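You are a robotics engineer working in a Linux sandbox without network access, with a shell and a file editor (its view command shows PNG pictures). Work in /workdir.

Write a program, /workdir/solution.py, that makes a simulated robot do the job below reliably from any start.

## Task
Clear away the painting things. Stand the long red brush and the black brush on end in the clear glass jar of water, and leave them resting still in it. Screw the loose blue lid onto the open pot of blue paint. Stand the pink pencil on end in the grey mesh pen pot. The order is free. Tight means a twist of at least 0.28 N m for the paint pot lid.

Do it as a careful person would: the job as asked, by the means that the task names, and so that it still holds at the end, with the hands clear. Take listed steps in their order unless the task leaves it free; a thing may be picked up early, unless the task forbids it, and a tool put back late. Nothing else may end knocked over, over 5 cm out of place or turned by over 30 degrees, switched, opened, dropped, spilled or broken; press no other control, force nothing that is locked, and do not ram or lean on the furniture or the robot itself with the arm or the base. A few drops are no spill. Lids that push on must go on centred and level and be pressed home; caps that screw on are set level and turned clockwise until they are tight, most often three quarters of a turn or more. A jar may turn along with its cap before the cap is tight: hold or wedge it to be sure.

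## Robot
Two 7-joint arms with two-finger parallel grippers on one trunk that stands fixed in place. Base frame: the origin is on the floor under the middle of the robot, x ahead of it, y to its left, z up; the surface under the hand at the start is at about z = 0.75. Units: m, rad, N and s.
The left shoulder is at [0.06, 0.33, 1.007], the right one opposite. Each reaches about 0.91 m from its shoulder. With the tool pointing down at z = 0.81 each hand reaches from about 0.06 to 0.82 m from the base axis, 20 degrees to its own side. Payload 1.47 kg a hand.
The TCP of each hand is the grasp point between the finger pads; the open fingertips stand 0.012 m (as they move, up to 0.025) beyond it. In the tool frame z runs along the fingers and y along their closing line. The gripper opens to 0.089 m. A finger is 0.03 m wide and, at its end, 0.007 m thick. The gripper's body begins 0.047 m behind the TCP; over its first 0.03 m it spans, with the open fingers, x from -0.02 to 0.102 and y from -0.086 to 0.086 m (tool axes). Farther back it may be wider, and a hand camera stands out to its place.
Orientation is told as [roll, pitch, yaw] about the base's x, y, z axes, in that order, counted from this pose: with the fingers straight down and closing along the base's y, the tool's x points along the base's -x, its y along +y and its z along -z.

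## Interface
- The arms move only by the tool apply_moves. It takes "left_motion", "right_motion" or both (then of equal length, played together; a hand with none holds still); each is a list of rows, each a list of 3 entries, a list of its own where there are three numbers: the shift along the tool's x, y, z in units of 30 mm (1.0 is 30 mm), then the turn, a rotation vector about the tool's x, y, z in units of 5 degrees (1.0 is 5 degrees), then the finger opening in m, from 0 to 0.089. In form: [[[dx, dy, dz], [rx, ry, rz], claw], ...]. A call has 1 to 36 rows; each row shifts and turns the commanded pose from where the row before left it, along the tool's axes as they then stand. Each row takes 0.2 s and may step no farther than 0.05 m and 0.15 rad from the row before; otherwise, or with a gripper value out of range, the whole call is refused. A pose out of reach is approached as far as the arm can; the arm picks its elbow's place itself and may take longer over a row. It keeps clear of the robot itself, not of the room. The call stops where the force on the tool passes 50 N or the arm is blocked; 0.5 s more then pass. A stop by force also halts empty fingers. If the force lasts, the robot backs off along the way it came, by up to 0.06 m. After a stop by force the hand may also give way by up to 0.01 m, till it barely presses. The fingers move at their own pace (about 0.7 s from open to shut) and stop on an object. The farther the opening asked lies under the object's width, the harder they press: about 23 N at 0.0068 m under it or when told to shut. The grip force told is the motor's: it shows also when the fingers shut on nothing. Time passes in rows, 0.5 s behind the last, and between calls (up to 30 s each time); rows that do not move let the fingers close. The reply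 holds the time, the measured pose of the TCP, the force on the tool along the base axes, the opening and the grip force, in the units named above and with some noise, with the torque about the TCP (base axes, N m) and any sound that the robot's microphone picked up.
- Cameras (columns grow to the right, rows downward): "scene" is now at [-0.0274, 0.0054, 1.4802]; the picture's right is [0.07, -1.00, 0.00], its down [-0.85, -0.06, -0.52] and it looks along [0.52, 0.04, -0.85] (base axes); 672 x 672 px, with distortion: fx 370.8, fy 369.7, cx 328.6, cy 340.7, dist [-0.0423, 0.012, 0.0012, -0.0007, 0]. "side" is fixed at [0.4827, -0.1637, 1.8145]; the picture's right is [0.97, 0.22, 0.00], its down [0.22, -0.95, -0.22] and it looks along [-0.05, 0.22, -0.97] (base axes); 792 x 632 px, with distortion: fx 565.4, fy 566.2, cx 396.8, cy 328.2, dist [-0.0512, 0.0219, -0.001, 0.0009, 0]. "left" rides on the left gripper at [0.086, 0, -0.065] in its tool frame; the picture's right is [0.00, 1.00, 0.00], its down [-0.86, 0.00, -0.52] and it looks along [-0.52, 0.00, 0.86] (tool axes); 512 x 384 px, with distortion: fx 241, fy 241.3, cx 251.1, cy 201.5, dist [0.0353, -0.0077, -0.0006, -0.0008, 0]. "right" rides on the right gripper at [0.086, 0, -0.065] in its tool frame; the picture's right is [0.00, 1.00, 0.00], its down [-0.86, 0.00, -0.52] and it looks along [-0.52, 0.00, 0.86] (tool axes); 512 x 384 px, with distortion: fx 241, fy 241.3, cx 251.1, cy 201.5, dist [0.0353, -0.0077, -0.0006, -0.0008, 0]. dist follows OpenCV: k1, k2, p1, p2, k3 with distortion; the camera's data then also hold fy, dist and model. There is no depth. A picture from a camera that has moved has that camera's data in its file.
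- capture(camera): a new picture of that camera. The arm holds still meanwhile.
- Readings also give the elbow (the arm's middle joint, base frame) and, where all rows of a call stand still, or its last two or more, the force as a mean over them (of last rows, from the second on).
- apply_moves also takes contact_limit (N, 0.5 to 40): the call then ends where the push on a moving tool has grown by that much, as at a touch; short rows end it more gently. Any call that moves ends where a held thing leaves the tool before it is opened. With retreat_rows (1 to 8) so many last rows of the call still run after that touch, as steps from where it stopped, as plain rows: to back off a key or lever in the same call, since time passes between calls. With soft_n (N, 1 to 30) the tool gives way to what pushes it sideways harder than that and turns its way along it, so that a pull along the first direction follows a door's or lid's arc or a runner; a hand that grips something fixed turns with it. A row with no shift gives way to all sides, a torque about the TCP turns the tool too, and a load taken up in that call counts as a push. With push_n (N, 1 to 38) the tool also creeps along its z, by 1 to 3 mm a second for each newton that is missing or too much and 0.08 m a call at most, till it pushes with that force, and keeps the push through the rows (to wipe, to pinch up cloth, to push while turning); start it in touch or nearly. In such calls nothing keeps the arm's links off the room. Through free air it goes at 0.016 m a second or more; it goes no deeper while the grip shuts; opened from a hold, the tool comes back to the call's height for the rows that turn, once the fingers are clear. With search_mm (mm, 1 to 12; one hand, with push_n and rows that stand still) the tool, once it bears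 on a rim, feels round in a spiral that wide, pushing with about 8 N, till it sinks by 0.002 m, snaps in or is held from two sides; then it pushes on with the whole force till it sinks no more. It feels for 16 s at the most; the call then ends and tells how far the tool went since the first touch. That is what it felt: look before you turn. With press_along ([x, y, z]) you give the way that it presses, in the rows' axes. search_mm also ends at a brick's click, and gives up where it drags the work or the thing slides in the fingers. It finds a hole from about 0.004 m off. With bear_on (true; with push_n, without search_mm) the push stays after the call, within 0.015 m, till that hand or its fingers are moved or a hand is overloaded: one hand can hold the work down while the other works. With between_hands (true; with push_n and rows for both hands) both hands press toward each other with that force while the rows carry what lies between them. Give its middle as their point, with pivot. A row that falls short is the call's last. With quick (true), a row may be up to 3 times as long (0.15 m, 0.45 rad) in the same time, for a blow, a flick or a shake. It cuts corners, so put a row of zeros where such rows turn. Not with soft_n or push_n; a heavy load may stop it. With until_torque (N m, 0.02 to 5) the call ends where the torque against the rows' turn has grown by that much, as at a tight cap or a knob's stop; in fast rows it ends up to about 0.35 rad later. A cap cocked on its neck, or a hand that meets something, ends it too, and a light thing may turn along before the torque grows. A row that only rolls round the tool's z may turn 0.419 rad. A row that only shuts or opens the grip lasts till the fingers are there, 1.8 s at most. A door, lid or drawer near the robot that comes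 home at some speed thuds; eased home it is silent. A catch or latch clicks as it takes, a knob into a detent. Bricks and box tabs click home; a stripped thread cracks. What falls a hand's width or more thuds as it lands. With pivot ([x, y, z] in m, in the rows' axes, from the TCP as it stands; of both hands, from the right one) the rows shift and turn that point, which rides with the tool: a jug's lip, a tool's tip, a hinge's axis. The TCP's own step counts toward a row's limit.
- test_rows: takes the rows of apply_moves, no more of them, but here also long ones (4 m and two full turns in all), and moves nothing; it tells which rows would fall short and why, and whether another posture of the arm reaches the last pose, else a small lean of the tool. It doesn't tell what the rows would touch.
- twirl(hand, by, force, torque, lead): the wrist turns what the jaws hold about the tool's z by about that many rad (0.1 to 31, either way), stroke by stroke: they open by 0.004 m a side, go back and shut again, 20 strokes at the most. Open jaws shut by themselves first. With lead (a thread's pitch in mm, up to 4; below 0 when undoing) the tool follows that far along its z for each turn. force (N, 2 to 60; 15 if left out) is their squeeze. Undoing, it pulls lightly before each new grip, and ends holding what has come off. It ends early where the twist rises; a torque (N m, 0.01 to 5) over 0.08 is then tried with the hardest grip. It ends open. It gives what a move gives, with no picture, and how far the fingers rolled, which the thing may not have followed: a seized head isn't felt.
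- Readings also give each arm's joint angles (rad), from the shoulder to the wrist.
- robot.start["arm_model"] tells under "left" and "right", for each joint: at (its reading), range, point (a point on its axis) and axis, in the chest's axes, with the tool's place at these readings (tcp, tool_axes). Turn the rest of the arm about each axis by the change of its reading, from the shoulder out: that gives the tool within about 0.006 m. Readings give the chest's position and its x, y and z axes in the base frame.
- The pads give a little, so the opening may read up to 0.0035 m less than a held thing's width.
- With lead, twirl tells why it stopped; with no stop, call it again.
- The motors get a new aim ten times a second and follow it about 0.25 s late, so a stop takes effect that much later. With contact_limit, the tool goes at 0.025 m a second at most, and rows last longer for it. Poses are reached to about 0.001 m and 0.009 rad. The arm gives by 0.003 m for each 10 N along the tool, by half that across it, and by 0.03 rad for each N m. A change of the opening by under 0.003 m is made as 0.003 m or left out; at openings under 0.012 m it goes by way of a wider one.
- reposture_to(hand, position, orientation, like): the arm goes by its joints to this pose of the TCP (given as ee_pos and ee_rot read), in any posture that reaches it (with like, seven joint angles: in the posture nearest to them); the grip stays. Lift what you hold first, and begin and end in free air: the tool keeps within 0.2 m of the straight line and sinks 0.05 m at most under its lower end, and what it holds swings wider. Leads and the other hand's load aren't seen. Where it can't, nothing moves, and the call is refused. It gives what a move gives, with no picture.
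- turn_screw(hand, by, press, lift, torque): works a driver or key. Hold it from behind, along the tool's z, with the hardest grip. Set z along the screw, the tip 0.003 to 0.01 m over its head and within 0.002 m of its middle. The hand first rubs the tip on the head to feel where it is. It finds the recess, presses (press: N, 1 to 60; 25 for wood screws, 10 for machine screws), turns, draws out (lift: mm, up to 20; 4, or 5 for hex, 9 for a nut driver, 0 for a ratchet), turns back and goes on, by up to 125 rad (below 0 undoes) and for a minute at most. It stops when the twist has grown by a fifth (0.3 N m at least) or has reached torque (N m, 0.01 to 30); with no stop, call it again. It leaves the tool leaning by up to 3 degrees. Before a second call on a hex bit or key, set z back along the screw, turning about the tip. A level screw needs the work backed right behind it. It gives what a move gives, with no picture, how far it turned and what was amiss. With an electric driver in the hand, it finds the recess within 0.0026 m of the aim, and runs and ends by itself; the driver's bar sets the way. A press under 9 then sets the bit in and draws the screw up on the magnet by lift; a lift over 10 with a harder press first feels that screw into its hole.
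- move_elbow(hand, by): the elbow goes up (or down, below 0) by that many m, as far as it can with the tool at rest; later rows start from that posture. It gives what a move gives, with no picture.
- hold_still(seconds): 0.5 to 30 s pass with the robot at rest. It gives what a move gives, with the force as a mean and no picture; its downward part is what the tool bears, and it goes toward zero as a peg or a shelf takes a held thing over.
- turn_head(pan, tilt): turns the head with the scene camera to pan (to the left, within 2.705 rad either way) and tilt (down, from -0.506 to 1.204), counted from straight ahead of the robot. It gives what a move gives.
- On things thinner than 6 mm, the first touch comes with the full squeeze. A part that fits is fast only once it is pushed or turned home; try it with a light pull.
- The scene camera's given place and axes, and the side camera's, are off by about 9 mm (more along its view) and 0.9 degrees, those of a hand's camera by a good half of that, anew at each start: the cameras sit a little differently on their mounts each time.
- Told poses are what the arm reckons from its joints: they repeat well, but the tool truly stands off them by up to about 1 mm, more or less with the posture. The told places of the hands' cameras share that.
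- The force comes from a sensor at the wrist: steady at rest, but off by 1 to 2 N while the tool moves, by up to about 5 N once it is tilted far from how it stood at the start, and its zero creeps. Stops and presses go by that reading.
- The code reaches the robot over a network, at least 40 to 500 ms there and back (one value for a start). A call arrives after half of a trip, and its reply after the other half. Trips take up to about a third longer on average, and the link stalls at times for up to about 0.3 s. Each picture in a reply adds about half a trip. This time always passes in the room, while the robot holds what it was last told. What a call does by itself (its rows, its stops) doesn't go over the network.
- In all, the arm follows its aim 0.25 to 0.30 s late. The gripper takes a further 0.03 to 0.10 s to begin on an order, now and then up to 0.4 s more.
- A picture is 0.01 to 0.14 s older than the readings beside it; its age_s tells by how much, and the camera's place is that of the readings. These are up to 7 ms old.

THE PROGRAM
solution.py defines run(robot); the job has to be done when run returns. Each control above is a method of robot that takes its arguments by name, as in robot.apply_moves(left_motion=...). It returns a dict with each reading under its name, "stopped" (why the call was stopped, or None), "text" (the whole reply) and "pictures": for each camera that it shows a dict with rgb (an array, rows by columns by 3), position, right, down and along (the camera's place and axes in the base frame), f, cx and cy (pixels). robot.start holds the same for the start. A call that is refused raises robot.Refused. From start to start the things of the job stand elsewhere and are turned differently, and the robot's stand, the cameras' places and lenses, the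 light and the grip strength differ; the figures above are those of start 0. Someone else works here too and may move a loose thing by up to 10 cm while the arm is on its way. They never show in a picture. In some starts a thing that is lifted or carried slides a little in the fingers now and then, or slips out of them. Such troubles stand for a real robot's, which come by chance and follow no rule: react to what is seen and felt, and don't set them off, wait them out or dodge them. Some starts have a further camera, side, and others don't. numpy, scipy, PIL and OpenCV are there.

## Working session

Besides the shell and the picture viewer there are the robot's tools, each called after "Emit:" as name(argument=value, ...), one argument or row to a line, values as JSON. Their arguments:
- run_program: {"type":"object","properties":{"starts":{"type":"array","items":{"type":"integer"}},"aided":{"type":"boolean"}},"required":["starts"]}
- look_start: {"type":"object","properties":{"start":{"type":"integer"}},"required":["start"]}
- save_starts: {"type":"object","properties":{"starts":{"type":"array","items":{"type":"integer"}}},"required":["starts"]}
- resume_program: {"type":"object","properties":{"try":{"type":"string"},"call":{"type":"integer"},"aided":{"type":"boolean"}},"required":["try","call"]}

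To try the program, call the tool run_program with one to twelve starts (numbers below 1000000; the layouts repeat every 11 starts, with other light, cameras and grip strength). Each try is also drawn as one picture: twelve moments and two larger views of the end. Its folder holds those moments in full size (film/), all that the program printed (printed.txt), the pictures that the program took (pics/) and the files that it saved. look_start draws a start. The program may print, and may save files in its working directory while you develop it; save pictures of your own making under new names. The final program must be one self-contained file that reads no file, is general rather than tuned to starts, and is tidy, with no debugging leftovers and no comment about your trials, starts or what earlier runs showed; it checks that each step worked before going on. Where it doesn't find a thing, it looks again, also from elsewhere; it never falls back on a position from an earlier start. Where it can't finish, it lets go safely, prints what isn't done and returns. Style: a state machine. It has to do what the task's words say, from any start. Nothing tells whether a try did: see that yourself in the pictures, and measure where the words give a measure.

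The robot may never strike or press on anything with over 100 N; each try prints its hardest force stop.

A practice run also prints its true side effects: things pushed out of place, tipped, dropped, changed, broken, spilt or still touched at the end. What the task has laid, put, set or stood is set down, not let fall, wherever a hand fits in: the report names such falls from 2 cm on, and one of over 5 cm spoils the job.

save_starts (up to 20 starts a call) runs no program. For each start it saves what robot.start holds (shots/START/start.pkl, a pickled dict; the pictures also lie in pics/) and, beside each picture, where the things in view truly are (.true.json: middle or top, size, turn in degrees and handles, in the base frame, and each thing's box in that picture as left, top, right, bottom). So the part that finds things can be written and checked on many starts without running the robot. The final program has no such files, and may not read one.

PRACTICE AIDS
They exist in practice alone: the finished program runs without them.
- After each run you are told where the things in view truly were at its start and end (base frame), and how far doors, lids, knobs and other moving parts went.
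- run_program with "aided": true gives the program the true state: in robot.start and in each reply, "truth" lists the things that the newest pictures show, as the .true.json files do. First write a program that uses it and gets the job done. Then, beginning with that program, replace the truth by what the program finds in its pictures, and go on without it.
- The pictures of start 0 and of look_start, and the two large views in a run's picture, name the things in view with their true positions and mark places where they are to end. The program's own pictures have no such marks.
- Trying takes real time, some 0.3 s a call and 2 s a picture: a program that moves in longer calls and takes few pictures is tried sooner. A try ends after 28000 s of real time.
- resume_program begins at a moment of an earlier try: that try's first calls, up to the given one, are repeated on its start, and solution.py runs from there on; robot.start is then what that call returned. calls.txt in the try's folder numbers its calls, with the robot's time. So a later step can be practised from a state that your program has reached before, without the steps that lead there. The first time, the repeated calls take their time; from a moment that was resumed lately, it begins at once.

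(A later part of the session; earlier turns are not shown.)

```bash
cd /workdir && ls -la && wc -l src/*.py exp/*.py && cat build.sh
```

```text
total 164
drwxr-xr-x 11 agent agent  4096 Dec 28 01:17 .
drwxr-xr-x 22 root  root   4096 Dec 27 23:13 ..
drwxr-xr-x  2 agent agent  4096 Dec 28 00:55 __pycache__
-rwxr-xr-x  1 agent agent   173 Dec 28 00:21 build.sh
-rw-r--r--  1 agent agent   653 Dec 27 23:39 cam.py
-rw-r--r--  1 agent agent  2434 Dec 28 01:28 corr.pkl
-rw-r--r--  1 agent agent   433 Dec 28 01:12 data.py
-rw-r--r--  1 agent agent  1198 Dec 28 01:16 dev.py
drwxr-xr-x  2 agent agent  4096 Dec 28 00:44 exp
-rwxr-xr-x  1 agent agent    51 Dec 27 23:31 mk.sh
drwxr-xr-x 13 agent agent  4096 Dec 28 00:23 mock
-rw-r--r--  1 agent agent  6132 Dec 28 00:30 mock.py
-rwxr-xr-x  1 agent agent   382 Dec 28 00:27 mockall.sh
-rw-r--r--  1 agent agent   861 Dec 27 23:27 mont.py
drwxr-xr-x  2 agent agent  4096 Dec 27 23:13 pics
drwxr-xr-x 27 agent agent  4096 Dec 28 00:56 runs
drwxr-xr-x 22 agent agent  4096 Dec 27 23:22 shots
-rw-r--r--  1 agent agent   628 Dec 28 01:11 show.py
-rw-r--r--  1 agent agent 69355 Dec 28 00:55 solution.py
drwxr-xr-x  2 agent agent  4096 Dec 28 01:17 src
drwxr-xr-x  3 agent agent  4096 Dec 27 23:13 start0
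-rw-r--r--  1 agent agent   595 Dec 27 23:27 tools_truth.py
drwxr-xr-x  2 agent agent  4096 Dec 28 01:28 v
   207 src/10_geometry.py
   153 src/20_robot.py
   221 src/30_scene.py
   107 src/40_view.py
   175 src/50_finding.py
   107 src/60_eyes.py
    77 src/70_handling.py
   235 src/75_lid.py
   149 src/80_sticks.py
   143 src/90_machine.py
    12 exp/common.py
    17 exp/e1.py
     7 exp/e10.py
    19 exp/e2.py
    20 exp/e3.py
    52 exp/e4.py
    41 exp/e5.py
    45 exp/e6.py
    44 exp/e7.py
    46 exp/e8.py
    46 exp/e9.py
    52 exp/lib.py
    51 exp/stub.py
    54 exp/trace.py
  2080 total
#!/bin/bash
# ./build.sh [exp modules...]
f="src/*.py"; for e in "$@"; do f="$f exp/$e.py"; done
cat $f > solution.py
python3 -m py_compile solution.py && wc -l solution.py
```

```bash
cd /workdir && cat src/00* src/10_geometry.py src/20_robot.py
```

```text
"""Clears away the painting things: the lid is screwed onto the paint pot, the pencil
is stood in the pen pot and both brushes are stood, bristles down, in the jar."""
import enum
import functools
import itertools
import math
from collections import Counter, namedtuple

import cv2
import numpy as np
from scipy.ndimage import map_coordinates
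from scipy.optimize import least_squares
from scipy.spatial import cKDTree
from scipy.spatial.transform import Rotation

# ---------------------------------------------------------------------------- geometry

HANDS = ("left", "right")
OTHER = {"left": "right", "right": "left"}
UP = np.array([0.0, 0.0, 1.0])
TOOL_DOWN = np.diag([-1.0, 1.0, -1.0])
TABLE = 0.75
WIDE_OPEN = 0.089
rad = math.radians


def unit(v):
    v = np.asarray(v, float)
    return v / np.linalg.norm(v, axis=-1, keepdims=True)


def heading(angle):
    return np.array([math.cos(angle), math.sin(angle), 0.0])


def around(step, first=0):
    """Angles all the way round, from degrees."""
    return np.radians(np.arange(first, first + 360, step))


def ring(centre, radius, count):
    angles = around(360 / count)
    return centre + radius * np.column_stack([np.cos(angles), np.sin(angles), np.zeros(count)])


def rotation(vector):
    return Rotation.from_rotvec(vector).as_matrix()


def rotation_vector(matrix):
    return Rotation.from_matrix(matrix).as_rotvec()


def tool_axes(z, x):
    """The orientation with the fingers along z and the camera towards x."""
    z = unit(z)
    x = unit(x - np.dot(x, z) * z)
    return np.column_stack([x, np.cross(z, x), z])


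def at_height(xy, height):
    return np.array([xy[0], xy[1], TABLE + height])


def segment_distance(points, a, b):
    along = np.clip((points - a) @ (b - a) / np.dot(b - a, b - a), 0.0, 1.0)
    return np.linalg.norm(points - a - along[..., None] * (b - a), axis=-1)


class Pose(namedtuple("Pose", "p R")):
    """A place and the axes there, as the columns of R."""

    def world(self, local):
        return self.p + np.asarray(local) @ self.R.T

    def local(self, world):
        return (np.asarray(world) - self.p) @ self.R

    def shifted(self, by):
        return Pose(self.p + by, self.R)

    def turned(self, vector, about):
        turn = rotation(vector)
        return Pose(about + turn @ (self.p - about), turn @ self.R)

    def backed(self, by):
        return self.shifted(-by * self.R[:, 2])

    def gap(self, goal):
        return np.linalg.norm(goal.p - self.p), np.linalg.norm(rotation_vector(self.R.T @ goal.R))


def subdivide(poses, step, turn):
    """The poses with others put in between, no farther apart than step and turn."""
    path = [poses[0]]
    for a, b in zip(poses, poses[1:]):
        shift, turning = b.p - a.p, rotation_vector(a.R.T @ b.R)
        count = max(1, math.ceil(np.linalg.norm(shift) / step), math.ceil(np.linalg.norm(turning) / turn))
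        shares = np.arange(1, count + 1)[:, None] / count
        path += map(Pose, a.p + shares * shift, a.R @ rotation(shares * turning))
    return path


# --------------------------------------------------------------------- the robot's shape

FINGER_HALF_WIDTH = 0.016
LINK_BALLS, CAMERA_BALLS = 10, 6
CAMERA_PLACE = np.array([0.086, 0.0, -0.065])
CAMERA_AXES = np.column_stack([[0, 1, 0], unit([-0.857, 0, -0.515]), unit([-0.515, 0, 0.857])])


def fingertip(opening):
    """How far the fingertips stand beyond the TCP; the fingers swing on links."""
    return math.sqrt(0.055 ** 2 - (opening / 2 - 0.009) ** 2) - 0.0304


def balls(xs, ys, zs, radius):
    return [(x, y, z, radius) for x in xs for y in ys for z in zs]


def ball_chain(a, b, radius, count):
    return [(*point, radius) for point in np.linspace(a, b, count)]


@functools.lru_cache(maxsize=None)
def hand_balls(opening):
    """The hand as balls (x, y, z, radius) in the tool frame."""
    tip, half = fingertip(opening), opening / 2
    across = np.linspace(-0.0125, 0.0125, 4)
    shape = []
    for side in (-1, 1):
        knuckle = (0.0, side * (0.047 + 0.35 * opening), -0.038 - 0.34 * opening)
        shape += balls(across, [side * (half + 0.0035)], [tip - 0.0035, tip - 0.009], 0.0035)
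        shape += balls([-0.0095, 0, 0.0095], [side * (half + 0.0065)],
                       tip - np.array([0.017, 0.026, 0.035]), 0.0065)
        shape += balls([-0.006, 0.006], [side * (half + 0.008)], [tip - 0.047, tip - 0.06], 0.009)
        shape += ball_chain((0, side * (half + 0.012), tip - 0.046), knuckle, 0.008, 5)
        shape += ball_chain(knuckle, (0, side * 0.04, -0.085), 0.009, 4)
        shape += balls([-0.011, 0.011], side * np.array([0.009, 0.026, 0.043]), [-0.056], 0.01)
    for z, radius, reach in ((-0.07, 0.023, 0.029), (-0.09, 0.028, 0.023), (-0.115, 0.033, 0.016)):
        shape += balls([0], [-reach, 0, reach], [z], radius)
    shape += balls([0], [0], np.linspace(-0.145, -0.27, 6), 0.042)
    shape += [(0, 0.045, -0.165, 0.014)]
    shape += balls([-0.05], [-0.01, 0.01], [-0.087, -0.1, -0.113], 0.009)
    shape += ball_chain((0.035, 0, -0.12), (0.08, 0, -0.088), 0.008, 5)
    shape += [(0.093, 0, -0.077, 0.021)]
    return np.array(shape)


def place_balls(shape, p, R):
    """Balls of the tool frame in the base frame, for one pose or for many."""
    centres = np.asarray(p)[..., None, :] + shape[:, :3] @ np.swapaxes(R, -1, -2)
    radii = np.broadcast_to(shape[:, 3:], centres.shape[:-1] + (1,))
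    return np.concatenate([centres, radii], axis=-1)


class Kinematics:
    """One arm's joints. All methods work on many postures (rows of seven angles) at once."""

    def __init__(self, model, chest):
        self.zero = np.array(model["at"])
        self.low, self.high = np.array(model["range"]).T
        self.points = chest.world(model["point"])
        self.axes = unit(np.array(model["axis"]) @ chest.R.T)
        self.tool = Pose(chest.world(model["tcp"]), chest.R @ np.array(model["tool_axes"]).T)
        self.shoulder = self.points[0]

    def forward(self, postures):
        """Each joint's point and axis, and the tool's place and axes."""
        count = len(postures)
        turn, shift = np.tile(np.eye(3), (count, 1, 1)), np.zeros((count, 3))
        points, axes = np.empty((count, 7, 3)), np.empty((count, 7, 3))
        for j, (point, axis) in enumerate(zip(self.points, self.axes)):
            points[:, j], axes[:, j] = turn @ point + shift, turn @ axis
            angle = (postures[:, j] - self.zero[j])[:, None, None]
            cross = np.cross(np.eye(3), axis)
            turn = turn @ (np.eye(3) + np.sin(angle) * cross + (1 - np.cos(angle)) * (cross @ cross))
            shift = points[:, j] - turn @ point
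        return points, axes, turn @ self.tool.p + shift, turn @ self.tool.R

    def solve(self, p, R, postures, rounds):
        """Postures near the given ones that reach the poses, and which of them do."""
        for _ in range(rounds + 1):
            solved = postures
            points, axes, tcp, tool = self.forward(postures)
            error = np.hstack([p - tcp, 0.3 * rotation_vector(R @ np.swapaxes(tool, 1, 2))])
            slopes = np.concatenate([np.cross(axes, tcp[:, None] - points), 0.3 * axes], axis=2)
            normal = np.swapaxes(slopes, 1, 2) @ slopes + 2e-4 * np.eye(6)
            step = (slopes @ np.linalg.solve(normal, error[..., None]))[..., 0]
            step /= np.maximum(1.0, np.abs(step).max(axis=1, keepdims=True) / 0.6)
            postures = np.clip(postures + step, self.low, self.high)
        return solved, np.linalg.norm(error, axis=1) < 0.002

    def limit_margin(self, postures):
        return np.minimum(postures - self.low, self.high - postures).min(axis=-1)

    @staticmethod
    def link_balls(points, axes):
        """The upper arm, the forearm and the wrist as balls."""
        shoulder, elbow, wrist = points[:, 1], points[:, 3], points[:, 5]
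        forearm = wrist + axes[:, 4] * np.sum((elbow - wrist) * axes[:, 4], axis=1, keepdims=True)
        parts = [(shoulder + (elbow - shoulder) * s, 0.085) for s in (0.35, 0.7, 1.0)]
        parts += [(forearm + (wrist - forearm) * s, 0.068) for s in np.linspace(0, 0.8, 5)]
        parts += [(wrist + axes[:, 5] * s, 0.052) for s in (-0.035, 0.035)]
        return np.stack([np.column_stack([c, np.full(len(c), r)]) for c, r in parts], axis=1)


# ------------------------------------------------------------------------------- motion


class Setback(Exception):
    """A step did not go as planned; the state machine looks again and goes on from there."""


Load = namedtuple("Load", "name place balls")


class Arm:
    """Commands one arm and keeps its commanded pose, its finger opening and its load."""

    def __init__(self, body, name):
        start = body.readings
        self.body, self.robot, self.name = body, body.robot, name
        chest = Pose(np.array(start["chest position"]), np.array(start["chest axes"]).T)
        self.kinematics = Kinematics(start["arm_model"][name], chest)
        self.side = np.sign(self.kinematics.shoulder[1])
        self.aim = self.pose
        self.claw = WIDE_OPEN
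        self.load = None

    def read(self, key):
        return np.array(self.body.readings[f"{self.name}_{key}"])

    @property
    def pose(self):
        turn = Rotation.from_euler("xyz", self.read("ee_rot")).as_matrix()
        return Pose(self.read("ee_pos"), turn @ TOOL_DOWN)

    @property
    def posture(self):
        return self.read("joint angles")

    @property
    def opening(self):
        return float(self.read("opening"))

    def shape(self, opening=None):
        """The hand and what it holds, as balls in the tool frame."""
        hand = hand_balls(round(self.opening if opening is None else opening, 3))
        return hand if self.load is None else np.vstack([hand, self.load.balls])

    def holds(self):
        """Whether something stands between the fingers and keeps them from closing."""
        return self.opening > self.claw + 0.003

    def balls(self):
        """The whole arm as it stands, as balls in the base frame."""
        points, axes, _, _ = self.kinematics.forward(self.posture[None])
        return np.vstack([Kinematics.link_balls(points, axes)[0], place_balls(self.shape(), *self.pose)])

    def twist_about(self, point):
        """The torque on the tool about the upright line through the point."""
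        return (self.read("ft_torque") + np.cross(self.pose.p - point, self.read("contact_force")))[2]

    def _rows(self, path):
        return [[(a.local(b.p) / 0.03).tolist(), (rotation_vector(a.R.T @ b.R) / rad(5)).tolist(), self.claw]
                for a, b in zip(path, path[1:])]

    def _play(self, rows, **options):
        return self.body.note(self.robot.apply_moves(**{f"{self.name}_motion": rows}, **options))

    def reaches(self, *poses):
        rows = self._rows(subdivide([self.aim, *poses], 0.1, 0.4))
        return "fall short" not in self.robot.test_rows(**{f"{self.name}_motion": rows})["text"]

    def move(self, *poses, step=0.035, turn=0.13, **options):
        """Goes through the poses in straight lines. Returns why it stopped early, or None."""
        path = subdivide([self.aim, *poses], step, turn)
        for first in range(0, len(path) - 1, 36):
            part = path[first:first + 37]
            stopped = self._play(self._rows(part), **options)["stopped"]
            distance, angle = self.pose.gap(part[-1])
            on_course = distance < 0.004 and angle < 0.05
            self.aim = part[-1] if on_course and not stopped and "push_n" not in options else self.pose
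            if stopped:
                return stopped
            if not on_course and "push_n" not in options:
                return "fell short"
        return None

    def go(self, *poses, **options):
        """Like move, for a way that has to be free."""
        stopped = self.move(*poses, **options)
        if stopped == "fell short" and self.pose.gap(poses[-1])[0] < 0.015:
            stopped = self.move(poses[-1], **options)
        if stopped:
            raise Setback(f"the {self.name} arm was stopped: {stopped}")

    def settle(self, pose):
        """Goes to the pose and takes out what the arm is left short of it."""
        self.go(pose)
        for _ in range(3):
            error = pose.p - self.pose.p
            if np.linalg.norm(error[:2]) < 0.0002:
                break
            self.go(self.aim.shifted(error))

    def feel(self, *poses, step=0.002, force=2.0):
        """Goes slowly through the poses. Returns whether it touched something on the way."""
        return self.move(*poses, step=step, contact_limit=force) not in (None, "fell short")

    def set_fingers(self, opening):
        self.claw = float(np.clip(opening, 0.0, WIDE_OPEN))
        self._play([[[0, 0, 0], [0, 0, 0], self.claw]] * 2)
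        if self.pose.gap(self.aim)[0] > 0.003:
            self.aim = self.pose
        return self.opening

    def release(self, opening):
        self.load = None
        self.set_fingers(opening)

    def swing(self, posture, pose=None, halvings=2):
        """Goes by its joints to the posture, in parts if need be. Returns False if the robot refuses."""
        if pose is None:
            _, _, p, R = self.kinematics.forward(posture[None])
            pose = Pose(p[0], R[0])
        angles = Rotation.from_matrix(pose.R @ TOOL_DOWN).as_euler("xyz")
        try:
            reply = self.robot.reposture_to(hand=self.name, position=pose.p.tolist(),
                                            orientation=angles.tolist(), like=posture.tolist())
        except self.robot.Refused:
            return (halvings > 0 and self.swing((self.posture + posture) / 2, None, halvings - 1)
                    and self.swing(posture, pose, halvings - 1))
        self.body.note(reply)
        distance, angle = self.pose.gap(pose)
        self.aim = pose if distance < 0.003 and angle < 0.03 else self.pose
        if reply["stopped"]:
            raise Setback(f"the {self.name} arm was stopped: {reply['stopped']}")
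        return True


class Body:
    """The robot: its two arms and its newest readings."""

    def __init__(self, robot):
        self.robot, self.readings = robot, robot.start
        self.arms = {name: Arm(self, name) for name in HANDS}

    def note(self, reply):
        self.readings = reply
        return reply

    def other(self, arm):
        return self.arms[OTHER[arm.name]]

    def rest(self, seconds=0.5):
        self.note(self.robot.hold_still(seconds=seconds))

cat: 'src/00*': No such file or directory
```

```bash
cd /workdir && cat src/30_scene.py src/40_view.py
```

```text
# ------------------------------------------------------------------------ what is where

Round = namedtuple("Round", "radius height bore floor")
ROUNDS = {
    "jar": Round(0.033, 0.088, 0.029, 0.004),
    "pen pot": Round(0.040, 0.098, 0.037, 0.004),
    "open pot": Round(0.026, 0.050, 0.0, 0.0),
    "closed pot": Round(0.026, 0.056, 0.0, 0.0),
    "lid": Round(0.024, 0.012, 0.0, 0.0),
}
Slender = namedtuple("Slender", "length radius grips vessel")
STICKS = {
    "pencil": Slender(0.150, 0.0035, (0.132, 0.126), "pen pot"),
    "black brush": Slender(0.180, 0.0036, (0.116, 0.124, 0.110), "jar"),
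    "red brush": Slender(0.225, 0.0046, (0.126, 0.138, 0.116), "jar"),
}
CLUTTER_HEIGHT = 0.035


class Stick(namedtuple("Stick", "foot top")):
    """A brush or pencil by its two ends. The foot of a brush is the tip of its bristles."""

    @property
    def direction(self):
        return unit(self.top - self.foot)

    @property
    def middle(self):
        return (self.foot + self.top) / 2

    def point(self, from_foot):
        return self.foot + np.multiply.outer(from_foot, self.direction)

    @property
    def stands(self):
        return self.direction[2] > 0.6

    def reversed(self):
        return Stick(self.top, self.foot)

    def balls(self, radius):
        return np.array(ball_chain(self.foot, self.top, radius, 30))


def cylinder_distance(points, xy, radius, top):
    outward = np.hypot(points[..., 0] - xy[0], points[..., 1] - xy[1]) - radius
    upward = points[..., 2] - top
    return np.hypot(np.maximum(outward, 0), np.maximum(upward, 0)) + np.minimum(np.maximum(outward, upward), 0)


class Scene:
    """The things of the job as last seen, and everything else that the arms must keep off."""

    def __init__(self):
        self.rounds = {}
        self.sticks = {}
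        self.clutter = None

    def clearance(self, balls, ignore=()):
        """The least gap between the balls (last two axes) and whatever is not ignored."""
        points = balls[..., :3]
        gaps = [cylinder_distance(points, (-0.03, 0.0), 0.08, 1.6)]
        if "table" not in ignore:
            gaps.append(points[..., 2] - TABLE)
        gaps += [cylinder_distance(points, xy, ROUNDS[name].radius, TABLE + ROUNDS[name].height)
                 for name, xy in self.rounds.items() if name not in ignore]
        gaps += [segment_distance(points, *stick) - STICKS[name].radius
                 for name, stick in self.sticks.items() if name not in ignore]
        return (np.min(gaps, axis=0) - balls[..., 3]).min(axis=-1)

    def clutter_gap(self, balls):
        """Like clearance, to whatever on the table is not bare wood and no thing of the job."""
        above = np.maximum(balls[..., 2] - TABLE - CLUTTER_HEIGHT, 0)
        return (np.hypot(self.clutter.distance(balls), above) - balls[..., 3]).min(axis=-1)

    def tightness(self, shape, poses, least, wanted, ignore=()):
        """The cost of moving the balls through the poses: infinite with a gap under the least."""
        path = subdivide(poses, 0.015, 0.12)
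        balls = place_balls(shape, np.array([a.p for a in path]), np.array([a.R for a in path]))
        gap = self.clearance(balls, ignore).min()
        if gap < least:
            return math.inf
        return squeeze(gap, wanted) + 0.5 * squeeze(max(self.clutter_gap(balls).min(), 0.0), 0.012)


def squeeze(gap, wanted):
    """The cost of passing nearer to something than wanted."""
    return 3.0 * np.maximum(0.0, 1.0 - gap / wanted) ** 2


def gap_between(balls, others):
    """The least gap between the balls (last two axes) and one set of others."""
    gaps = np.full(balls.shape[:-1], np.inf)
    for radius in np.unique(others[:, 3]):
        near, _ = cKDTree(others[others[:, 3] == radius, :3]).query(balls[..., :3], distance_upper_bound=0.3)
        gaps = np.minimum(gaps, near - radius)
    return (gaps - balls[..., 3]).min(axis=-1)


# ----------------------------------------------------------------------------- planning

Route = namedtuple("Route", "cost poses detail")
Plan = namedtuple("Plan", "cost arm route postures")
USUAL_POSTURE = np.array([0.4, 0.2, -0.2, 1.9, 0.0, 1.0, 0.0])
POSTURE_SPREAD = np.array([0.7, 0.5, 0.7, 0.4, 1.1, 0.6, 1.8])


class Planner:
    """Chooses among routes (tool poses joined by straight lines) and travels to their start."""

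    def __init__(self, body, scene):
        self.body, self.scene = body, scene
        self.random = np.random.default_rng(0)

    def plans(self, arm, routes, most=48, tries=14):
        """The routes that the arm can follow, the best first, each with its postures."""
        routes = sorted((route for route in routes if route.cost < math.inf), key=lambda route: route.cost)
        for first in range(0, len(routes), most):
            found = self._follow(arm, routes[first:first + most], tries)
            if found:
                return found
        return []

    def _follow(self, arm, routes, tries):
        kinematics = arm.kinematics
        count = len(routes) * tries
        postures = USUAL_POSTURE + self.random.normal(size=(count, 7)) * POSTURE_SPREAD
        postures[::tries] = arm.posture
        postures = np.clip(postures, kinematics.low + 0.1, kinematics.high - 0.1)
        alive, strain, passed = np.ones(count, bool), np.zeros(count), []
        for k in range(len(routes[0].poses)):
            p = np.repeat([route.poses[k].p for route in routes], tries, axis=0)
            R = np.repeat([route.poses[k].R for route in routes], tries, axis=0)
            before = postures
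            postures, reached = kinematics.solve(p, R, postures, 8 if k else 25)
            points, axes, _, _ = kinematics.forward(postures)
            room = self.scene.clearance(kinematics.link_balls(points, axes))
            margin = kinematics.limit_margin(postures)
            alive &= reached & (margin > 0.12) & (room > 0.012) & (postures[:, 3] > 0.52)
            alive &= (postures[:, 3] < 2.85) & (points[:, 3, 2] > TABLE + 0.25)
            if k:
                alive &= np.abs(postures - before).max(axis=1) < 1.2
            strain = np.maximum(strain, 2.0 * np.maximum(0, 0.5 - margin) + 15 * np.maximum(0, 0.06 - room)
                                + 3.0 * (1.32 - points[:, 3, 2]) + 0.12 * np.abs(postures[:, 2])
                                + 1.5 * np.maximum(0, 0.12 - arm.side * points[:, 3, 1])
                                + 0.8 * np.maximum(0, np.abs(postures[:, 3] - 1.8) - 0.6)
                                + 0.6 * np.maximum(0, np.abs(postures[:, 4]) - 1.5))
            passed.append(postures)
        passed = np.stack(passed, axis=1)
        cost = strain + 0.03 * np.abs(passed[:, 0] - arm.posture).sum(axis=1)
        cost = np.where(alive, cost, np.inf).reshape(len(routes), tries)
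        found = [Plan(route.cost + cost[i].min(), arm, route, passed[i * tries + cost[i].argmin()])
                 for i, route in enumerate(routes) if np.isfinite(cost[i].min())]
        return sorted(found, key=lambda plan: plan.cost)

    def arm_balls(self, arm, postures, opening=None):
        points, axes, p, R = arm.kinematics.forward(postures)
        return np.concatenate([Kinematics.link_balls(points, axes), place_balls(arm.shape(opening), p, R)], axis=1)

    def room(self, arm, postures):
        """How far the whole arm keeps from the scene, the other arm and its own base."""
        balls = self.arm_balls(arm, postures)
        room = np.minimum(self.scene.clearance(balls), gap_between(balls, self.body.other(arm).balls()))
        far_end = balls[:, 7:]
        for each in self.body.arms.values():
            base = cylinder_distance(far_end, each.kinematics.shoulder, 0.075, each.kinematics.shoulder[2] + 0.07)
            room = np.minimum(room, (base - far_end[..., 3]).min(axis=1))
        reach = (np.hypot(balls[..., 0] - 0.2, 0.8 * balls[..., 1]) + balls[..., 3]).max(axis=1)
        return np.minimum(room, 0.8 - reach)

    def _leg_is_free(self, arm, a, b):
        postures = np.linspace(a, b, 3 + int(np.abs(b - a).max() / 0.05))
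        room = self.room(arm, postures)
        steps = np.arange(len(room))
        wanted = np.minimum(0.04, np.minimum(room[0] + 0.004 * steps, room[-1] + 0.004 * steps[::-1]) - 0.006)
        return bool(np.all(room >= wanted))

    def _raised(self, arm, posture, by):
        _, _, p, R = arm.kinematics.forward(posture[None])
        raised, reached = arm.kinematics.solve(p + by * UP, R, posture[None], 12)
        return [raised[0]] if reached[0] else []

    def _ways(self, arm, goal):
        start = arm.posture
        yield [goal]
        for by in (0.07, 0.15):
            out, into = self._raised(arm, start, by), self._raised(arm, goal, by)
            yield from (out + [goal], into + [goal], out + into + [goal])
        kinematics = arm.kinematics
        for spread in np.linspace(0.15, 0.7, 40):
            via = (start + goal) / 2 + self.random.normal(size=7) * spread
            via[1] -= 0.3
            via = np.clip(via, kinematics.low + 0.15, kinematics.high - 0.15)
            if self.room(arm, via[None])[0] > 0.05:
                yield from ([via, goal], out + [via] + into + [goal])

    def travel(self, plan):
        """Takes the arm to the start of the plan's route. Returns False if no way is free."""
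        arm, goal = plan.arm, plan.postures[0]
        if self.room(arm, goal[None])[0] < 0.008:
            return False
        for way in self._ways(arm, goal):
            if all(self._leg_is_free(arm, a, b) for a, b in zip([arm.posture] + way, way)):
                return all(arm.swing(via) for via in way[:-1]) and arm.swing(goal, plan.route.poses[0])
        return False

    def begin(self, plans, what):
        """Travels to the start of the best plan that the robot agrees to, and returns that plan."""
        for plan in plans[:6]:
            if self.travel(plan) and (len(plan.route.poses) < 2 or plan.arm.reaches(*plan.route.poses[1:])):
                return plan
        raise Setback(f"found no way to {what}")

    def park(self, arm):
        """Puts the arm out of the way, high at its own side."""
        place = np.array([0.34, 0.50 * arm.side, TABLE + 0.33])
        if np.linalg.norm(arm.pose.p - place) > 0.01:
            routes = [Route(0.0, [Pose(place, tool_axes(-UP, heading(rad(a))))], None) for a in range(0, 360, 45)]
            self.begin(self.plans(arm, routes), f"park the {arm.name} arm")


# ----------------------------------------------------------------------------- pictures

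Sighting = namedtuple("Sighting", "score place")
Tint = namedtuple("Tint", "mask image")
COARSE = 4


class View:
    """A picture from a hand's camera, its colours told relative to the wood of the table."""

    def __init__(self, picture, correction, robot_balls):
        self.focal = np.array([picture["f"], picture.get("fy", picture["f"])])
        self.centre = np.array([picture["cx"], picture["cy"]])
        self.distortion = np.array(picture.get("dist", np.zeros(5)), float)
        axes = np.column_stack([picture["right"], picture["down"], picture["along"]])
        self.told = Pose(np.array(picture["position"]), Rotation.from_matrix(axes).as_matrix())
        self.camera = corrected(self.told, correction)
        colour = cv2.GaussianBlur(np.asarray(picture["rgb"], np.float32), (0, 0), 0.6)
        self.size = np.array(colour.shape[1::-1])
        self.grid = np.moveaxis(np.mgrid[:self.size[1]:COARSE, :self.size[0]:COARSE][::-1], 0, -1) + COARSE // 2
        self.robot_depth = ball_depth(self.camera.p, self.rays(self.grid), robot_balls)
        logs = np.log(colour + 8.0)
        red, green, blue = np.moveaxis(logs - self._wood(logs), 2, 0)
        self.light = (red + green + blue) / 3
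        self.cool = blue - red
        self.rosy = red - green + 0.45 * self.cool
        cool, rosy = cv2.GaussianBlur(self.cool, (0, 0), 0.8), cv2.GaussianBlur(self.rosy, (0, 0), 1.0)
        blueness = (colour[..., 2] - colour[..., 0]) / 100
        self.shaded_paint = (0.45 * colour[..., 2] - colour[..., 0]) / 60
        self.tints = {
            "paint": Tint((cool > 0.72) | (blueness > 0.45), blueness),
            "grey": Tint((np.abs(cool - 0.5) < 0.25) & (np.abs(rosy) < 0.05), cool / 0.3),
            "water": Tint((np.abs(cool - 0.35) < 0.3) & (rosy < -0.008), (cool - 10 * rosy - 0.2 * self.light) / 0.4),
        }

    def _wood(self, logs):
        spots, logs = self.on_level(self.grid, 0.0), logs[COARSE // 2::COARSE, COARSE // 2::COARSE]
        table = (np.abs(spots[..., 0] - 0.65) < 0.2) & (np.abs(spots[..., 1]) < 0.6) & np.isinf(self.robot_depth)
        brown = table & (logs[..., 0] - logs[..., 2] > 0.2)
        logs = logs[brown] if brown.sum() > 100 else logs.reshape(-1, 3)
        return np.median(logs - logs[:, 1:2], axis=0) + np.median(logs[:, 1])

    def rays(self, pixels):
        bent = (np.asarray(pixels, float) - self.centre) / self.focal
        flat = cv2.undistortPoints(bent.reshape(-1, 1, 2), np.eye(3), self.distortion).reshape(bent.shape)
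        return unit(np.concatenate([flat, np.ones_like(flat[..., :1])], axis=-1)) @ self.camera.R.T

    def on_level(self, pixels, height):
        """Where the pixels' rays meet the level at that height over the table."""
        rays = self.rays(pixels)
        return self.camera.p + rays * (TABLE + height - self.camera.p[2]) / np.minimum(rays[..., 2:], -1e-3)

    def project(self, points):
        local = self.camera.local(points)
        flat = np.clip(local[..., :2] / np.maximum(local[..., 2:], 1e-3), -1.6, 1.6)
        x, y = flat[..., 0], flat[..., 1]
        k1, k2, p1, p2, k3 = self.distortion
        r2 = x * x + y * y
        radial = 1 + r2 * (k1 + r2 * (k2 + r2 * k3))
        bent = np.stack([x * radial + 2 * p1 * x * y + p2 * (r2 + 2 * x * x),
                         y * radial + p1 * (r2 + 2 * y * y) + 2 * p2 * x * y], axis=-1)
        return bent * self.focal + self.centre

    def shows(self, points, pixels):
        """Whether the points, at these pixels, lie in the picture and in front of the robot."""
        inside = np.clip(pixels, 2, self.size - 3)
        cells = (inside / COARSE).astype(int)
        return np.all(inside == pixels, axis=-1) & (
            np.linalg.norm(points - self.camera.p, axis=-1) < self.robot_depth[cells[..., 1], cells[..., 0]])

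    def spots(self, mask, height):
        """The places over the table, at that height, where the mask is set."""
        chosen = sample(mask, self.grid).astype(bool) & np.isinf(self.robot_depth)
        spots = self.on_level(self.grid, height)[chosen]
        return spots[on_table(spots)]


def on_table(points):
    return (np.abs(points[..., 0] - 0.6) < 0.28) & (np.abs(points[..., 1]) < 0.68)


def corrected(camera, correction):
    """The camera shifted and turned from its told place to where it truly sits."""
    return Pose(camera.world(correction[:3]), camera.R @ rotation(correction[3:]))


def sample(image, pixels):
    values = map_coordinates(image, [pixels[..., 1].ravel(), pixels[..., 0].ravel()], float, order=1, mode="nearest")
    return values.reshape(pixels.shape[:-1])


def ball_depth(eye, rays, balls):
    """How far each ray goes till it meets one of the balls."""
    centres = balls[:, :3] - eye
    along = rays @ centres.T
    hit = (np.sum(centres ** 2, axis=1) - along ** 2 < (balls[:, 3] + 0.002) ** 2) & (along > 0)
    return np.where(hit, along, np.inf).min(axis=-1)


def viewpoint(target, distance, elevation, azimuth, roll):
    """The tool pose from which the camera has the target a little above its picture's middle."""
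    along = -(math.cos(elevation) * heading(azimuth) + math.sin(elevation) * UP)
    camera = tool_axes(along, heading(azimuth + math.pi / 2)) @ rotation([0, 0, roll]) @ rotation([rad(-7), 0, 0])
    R = camera @ CAMERA_AXES.T
    return Pose(target - distance * along - R @ CAMERA_PLACE, R)
```

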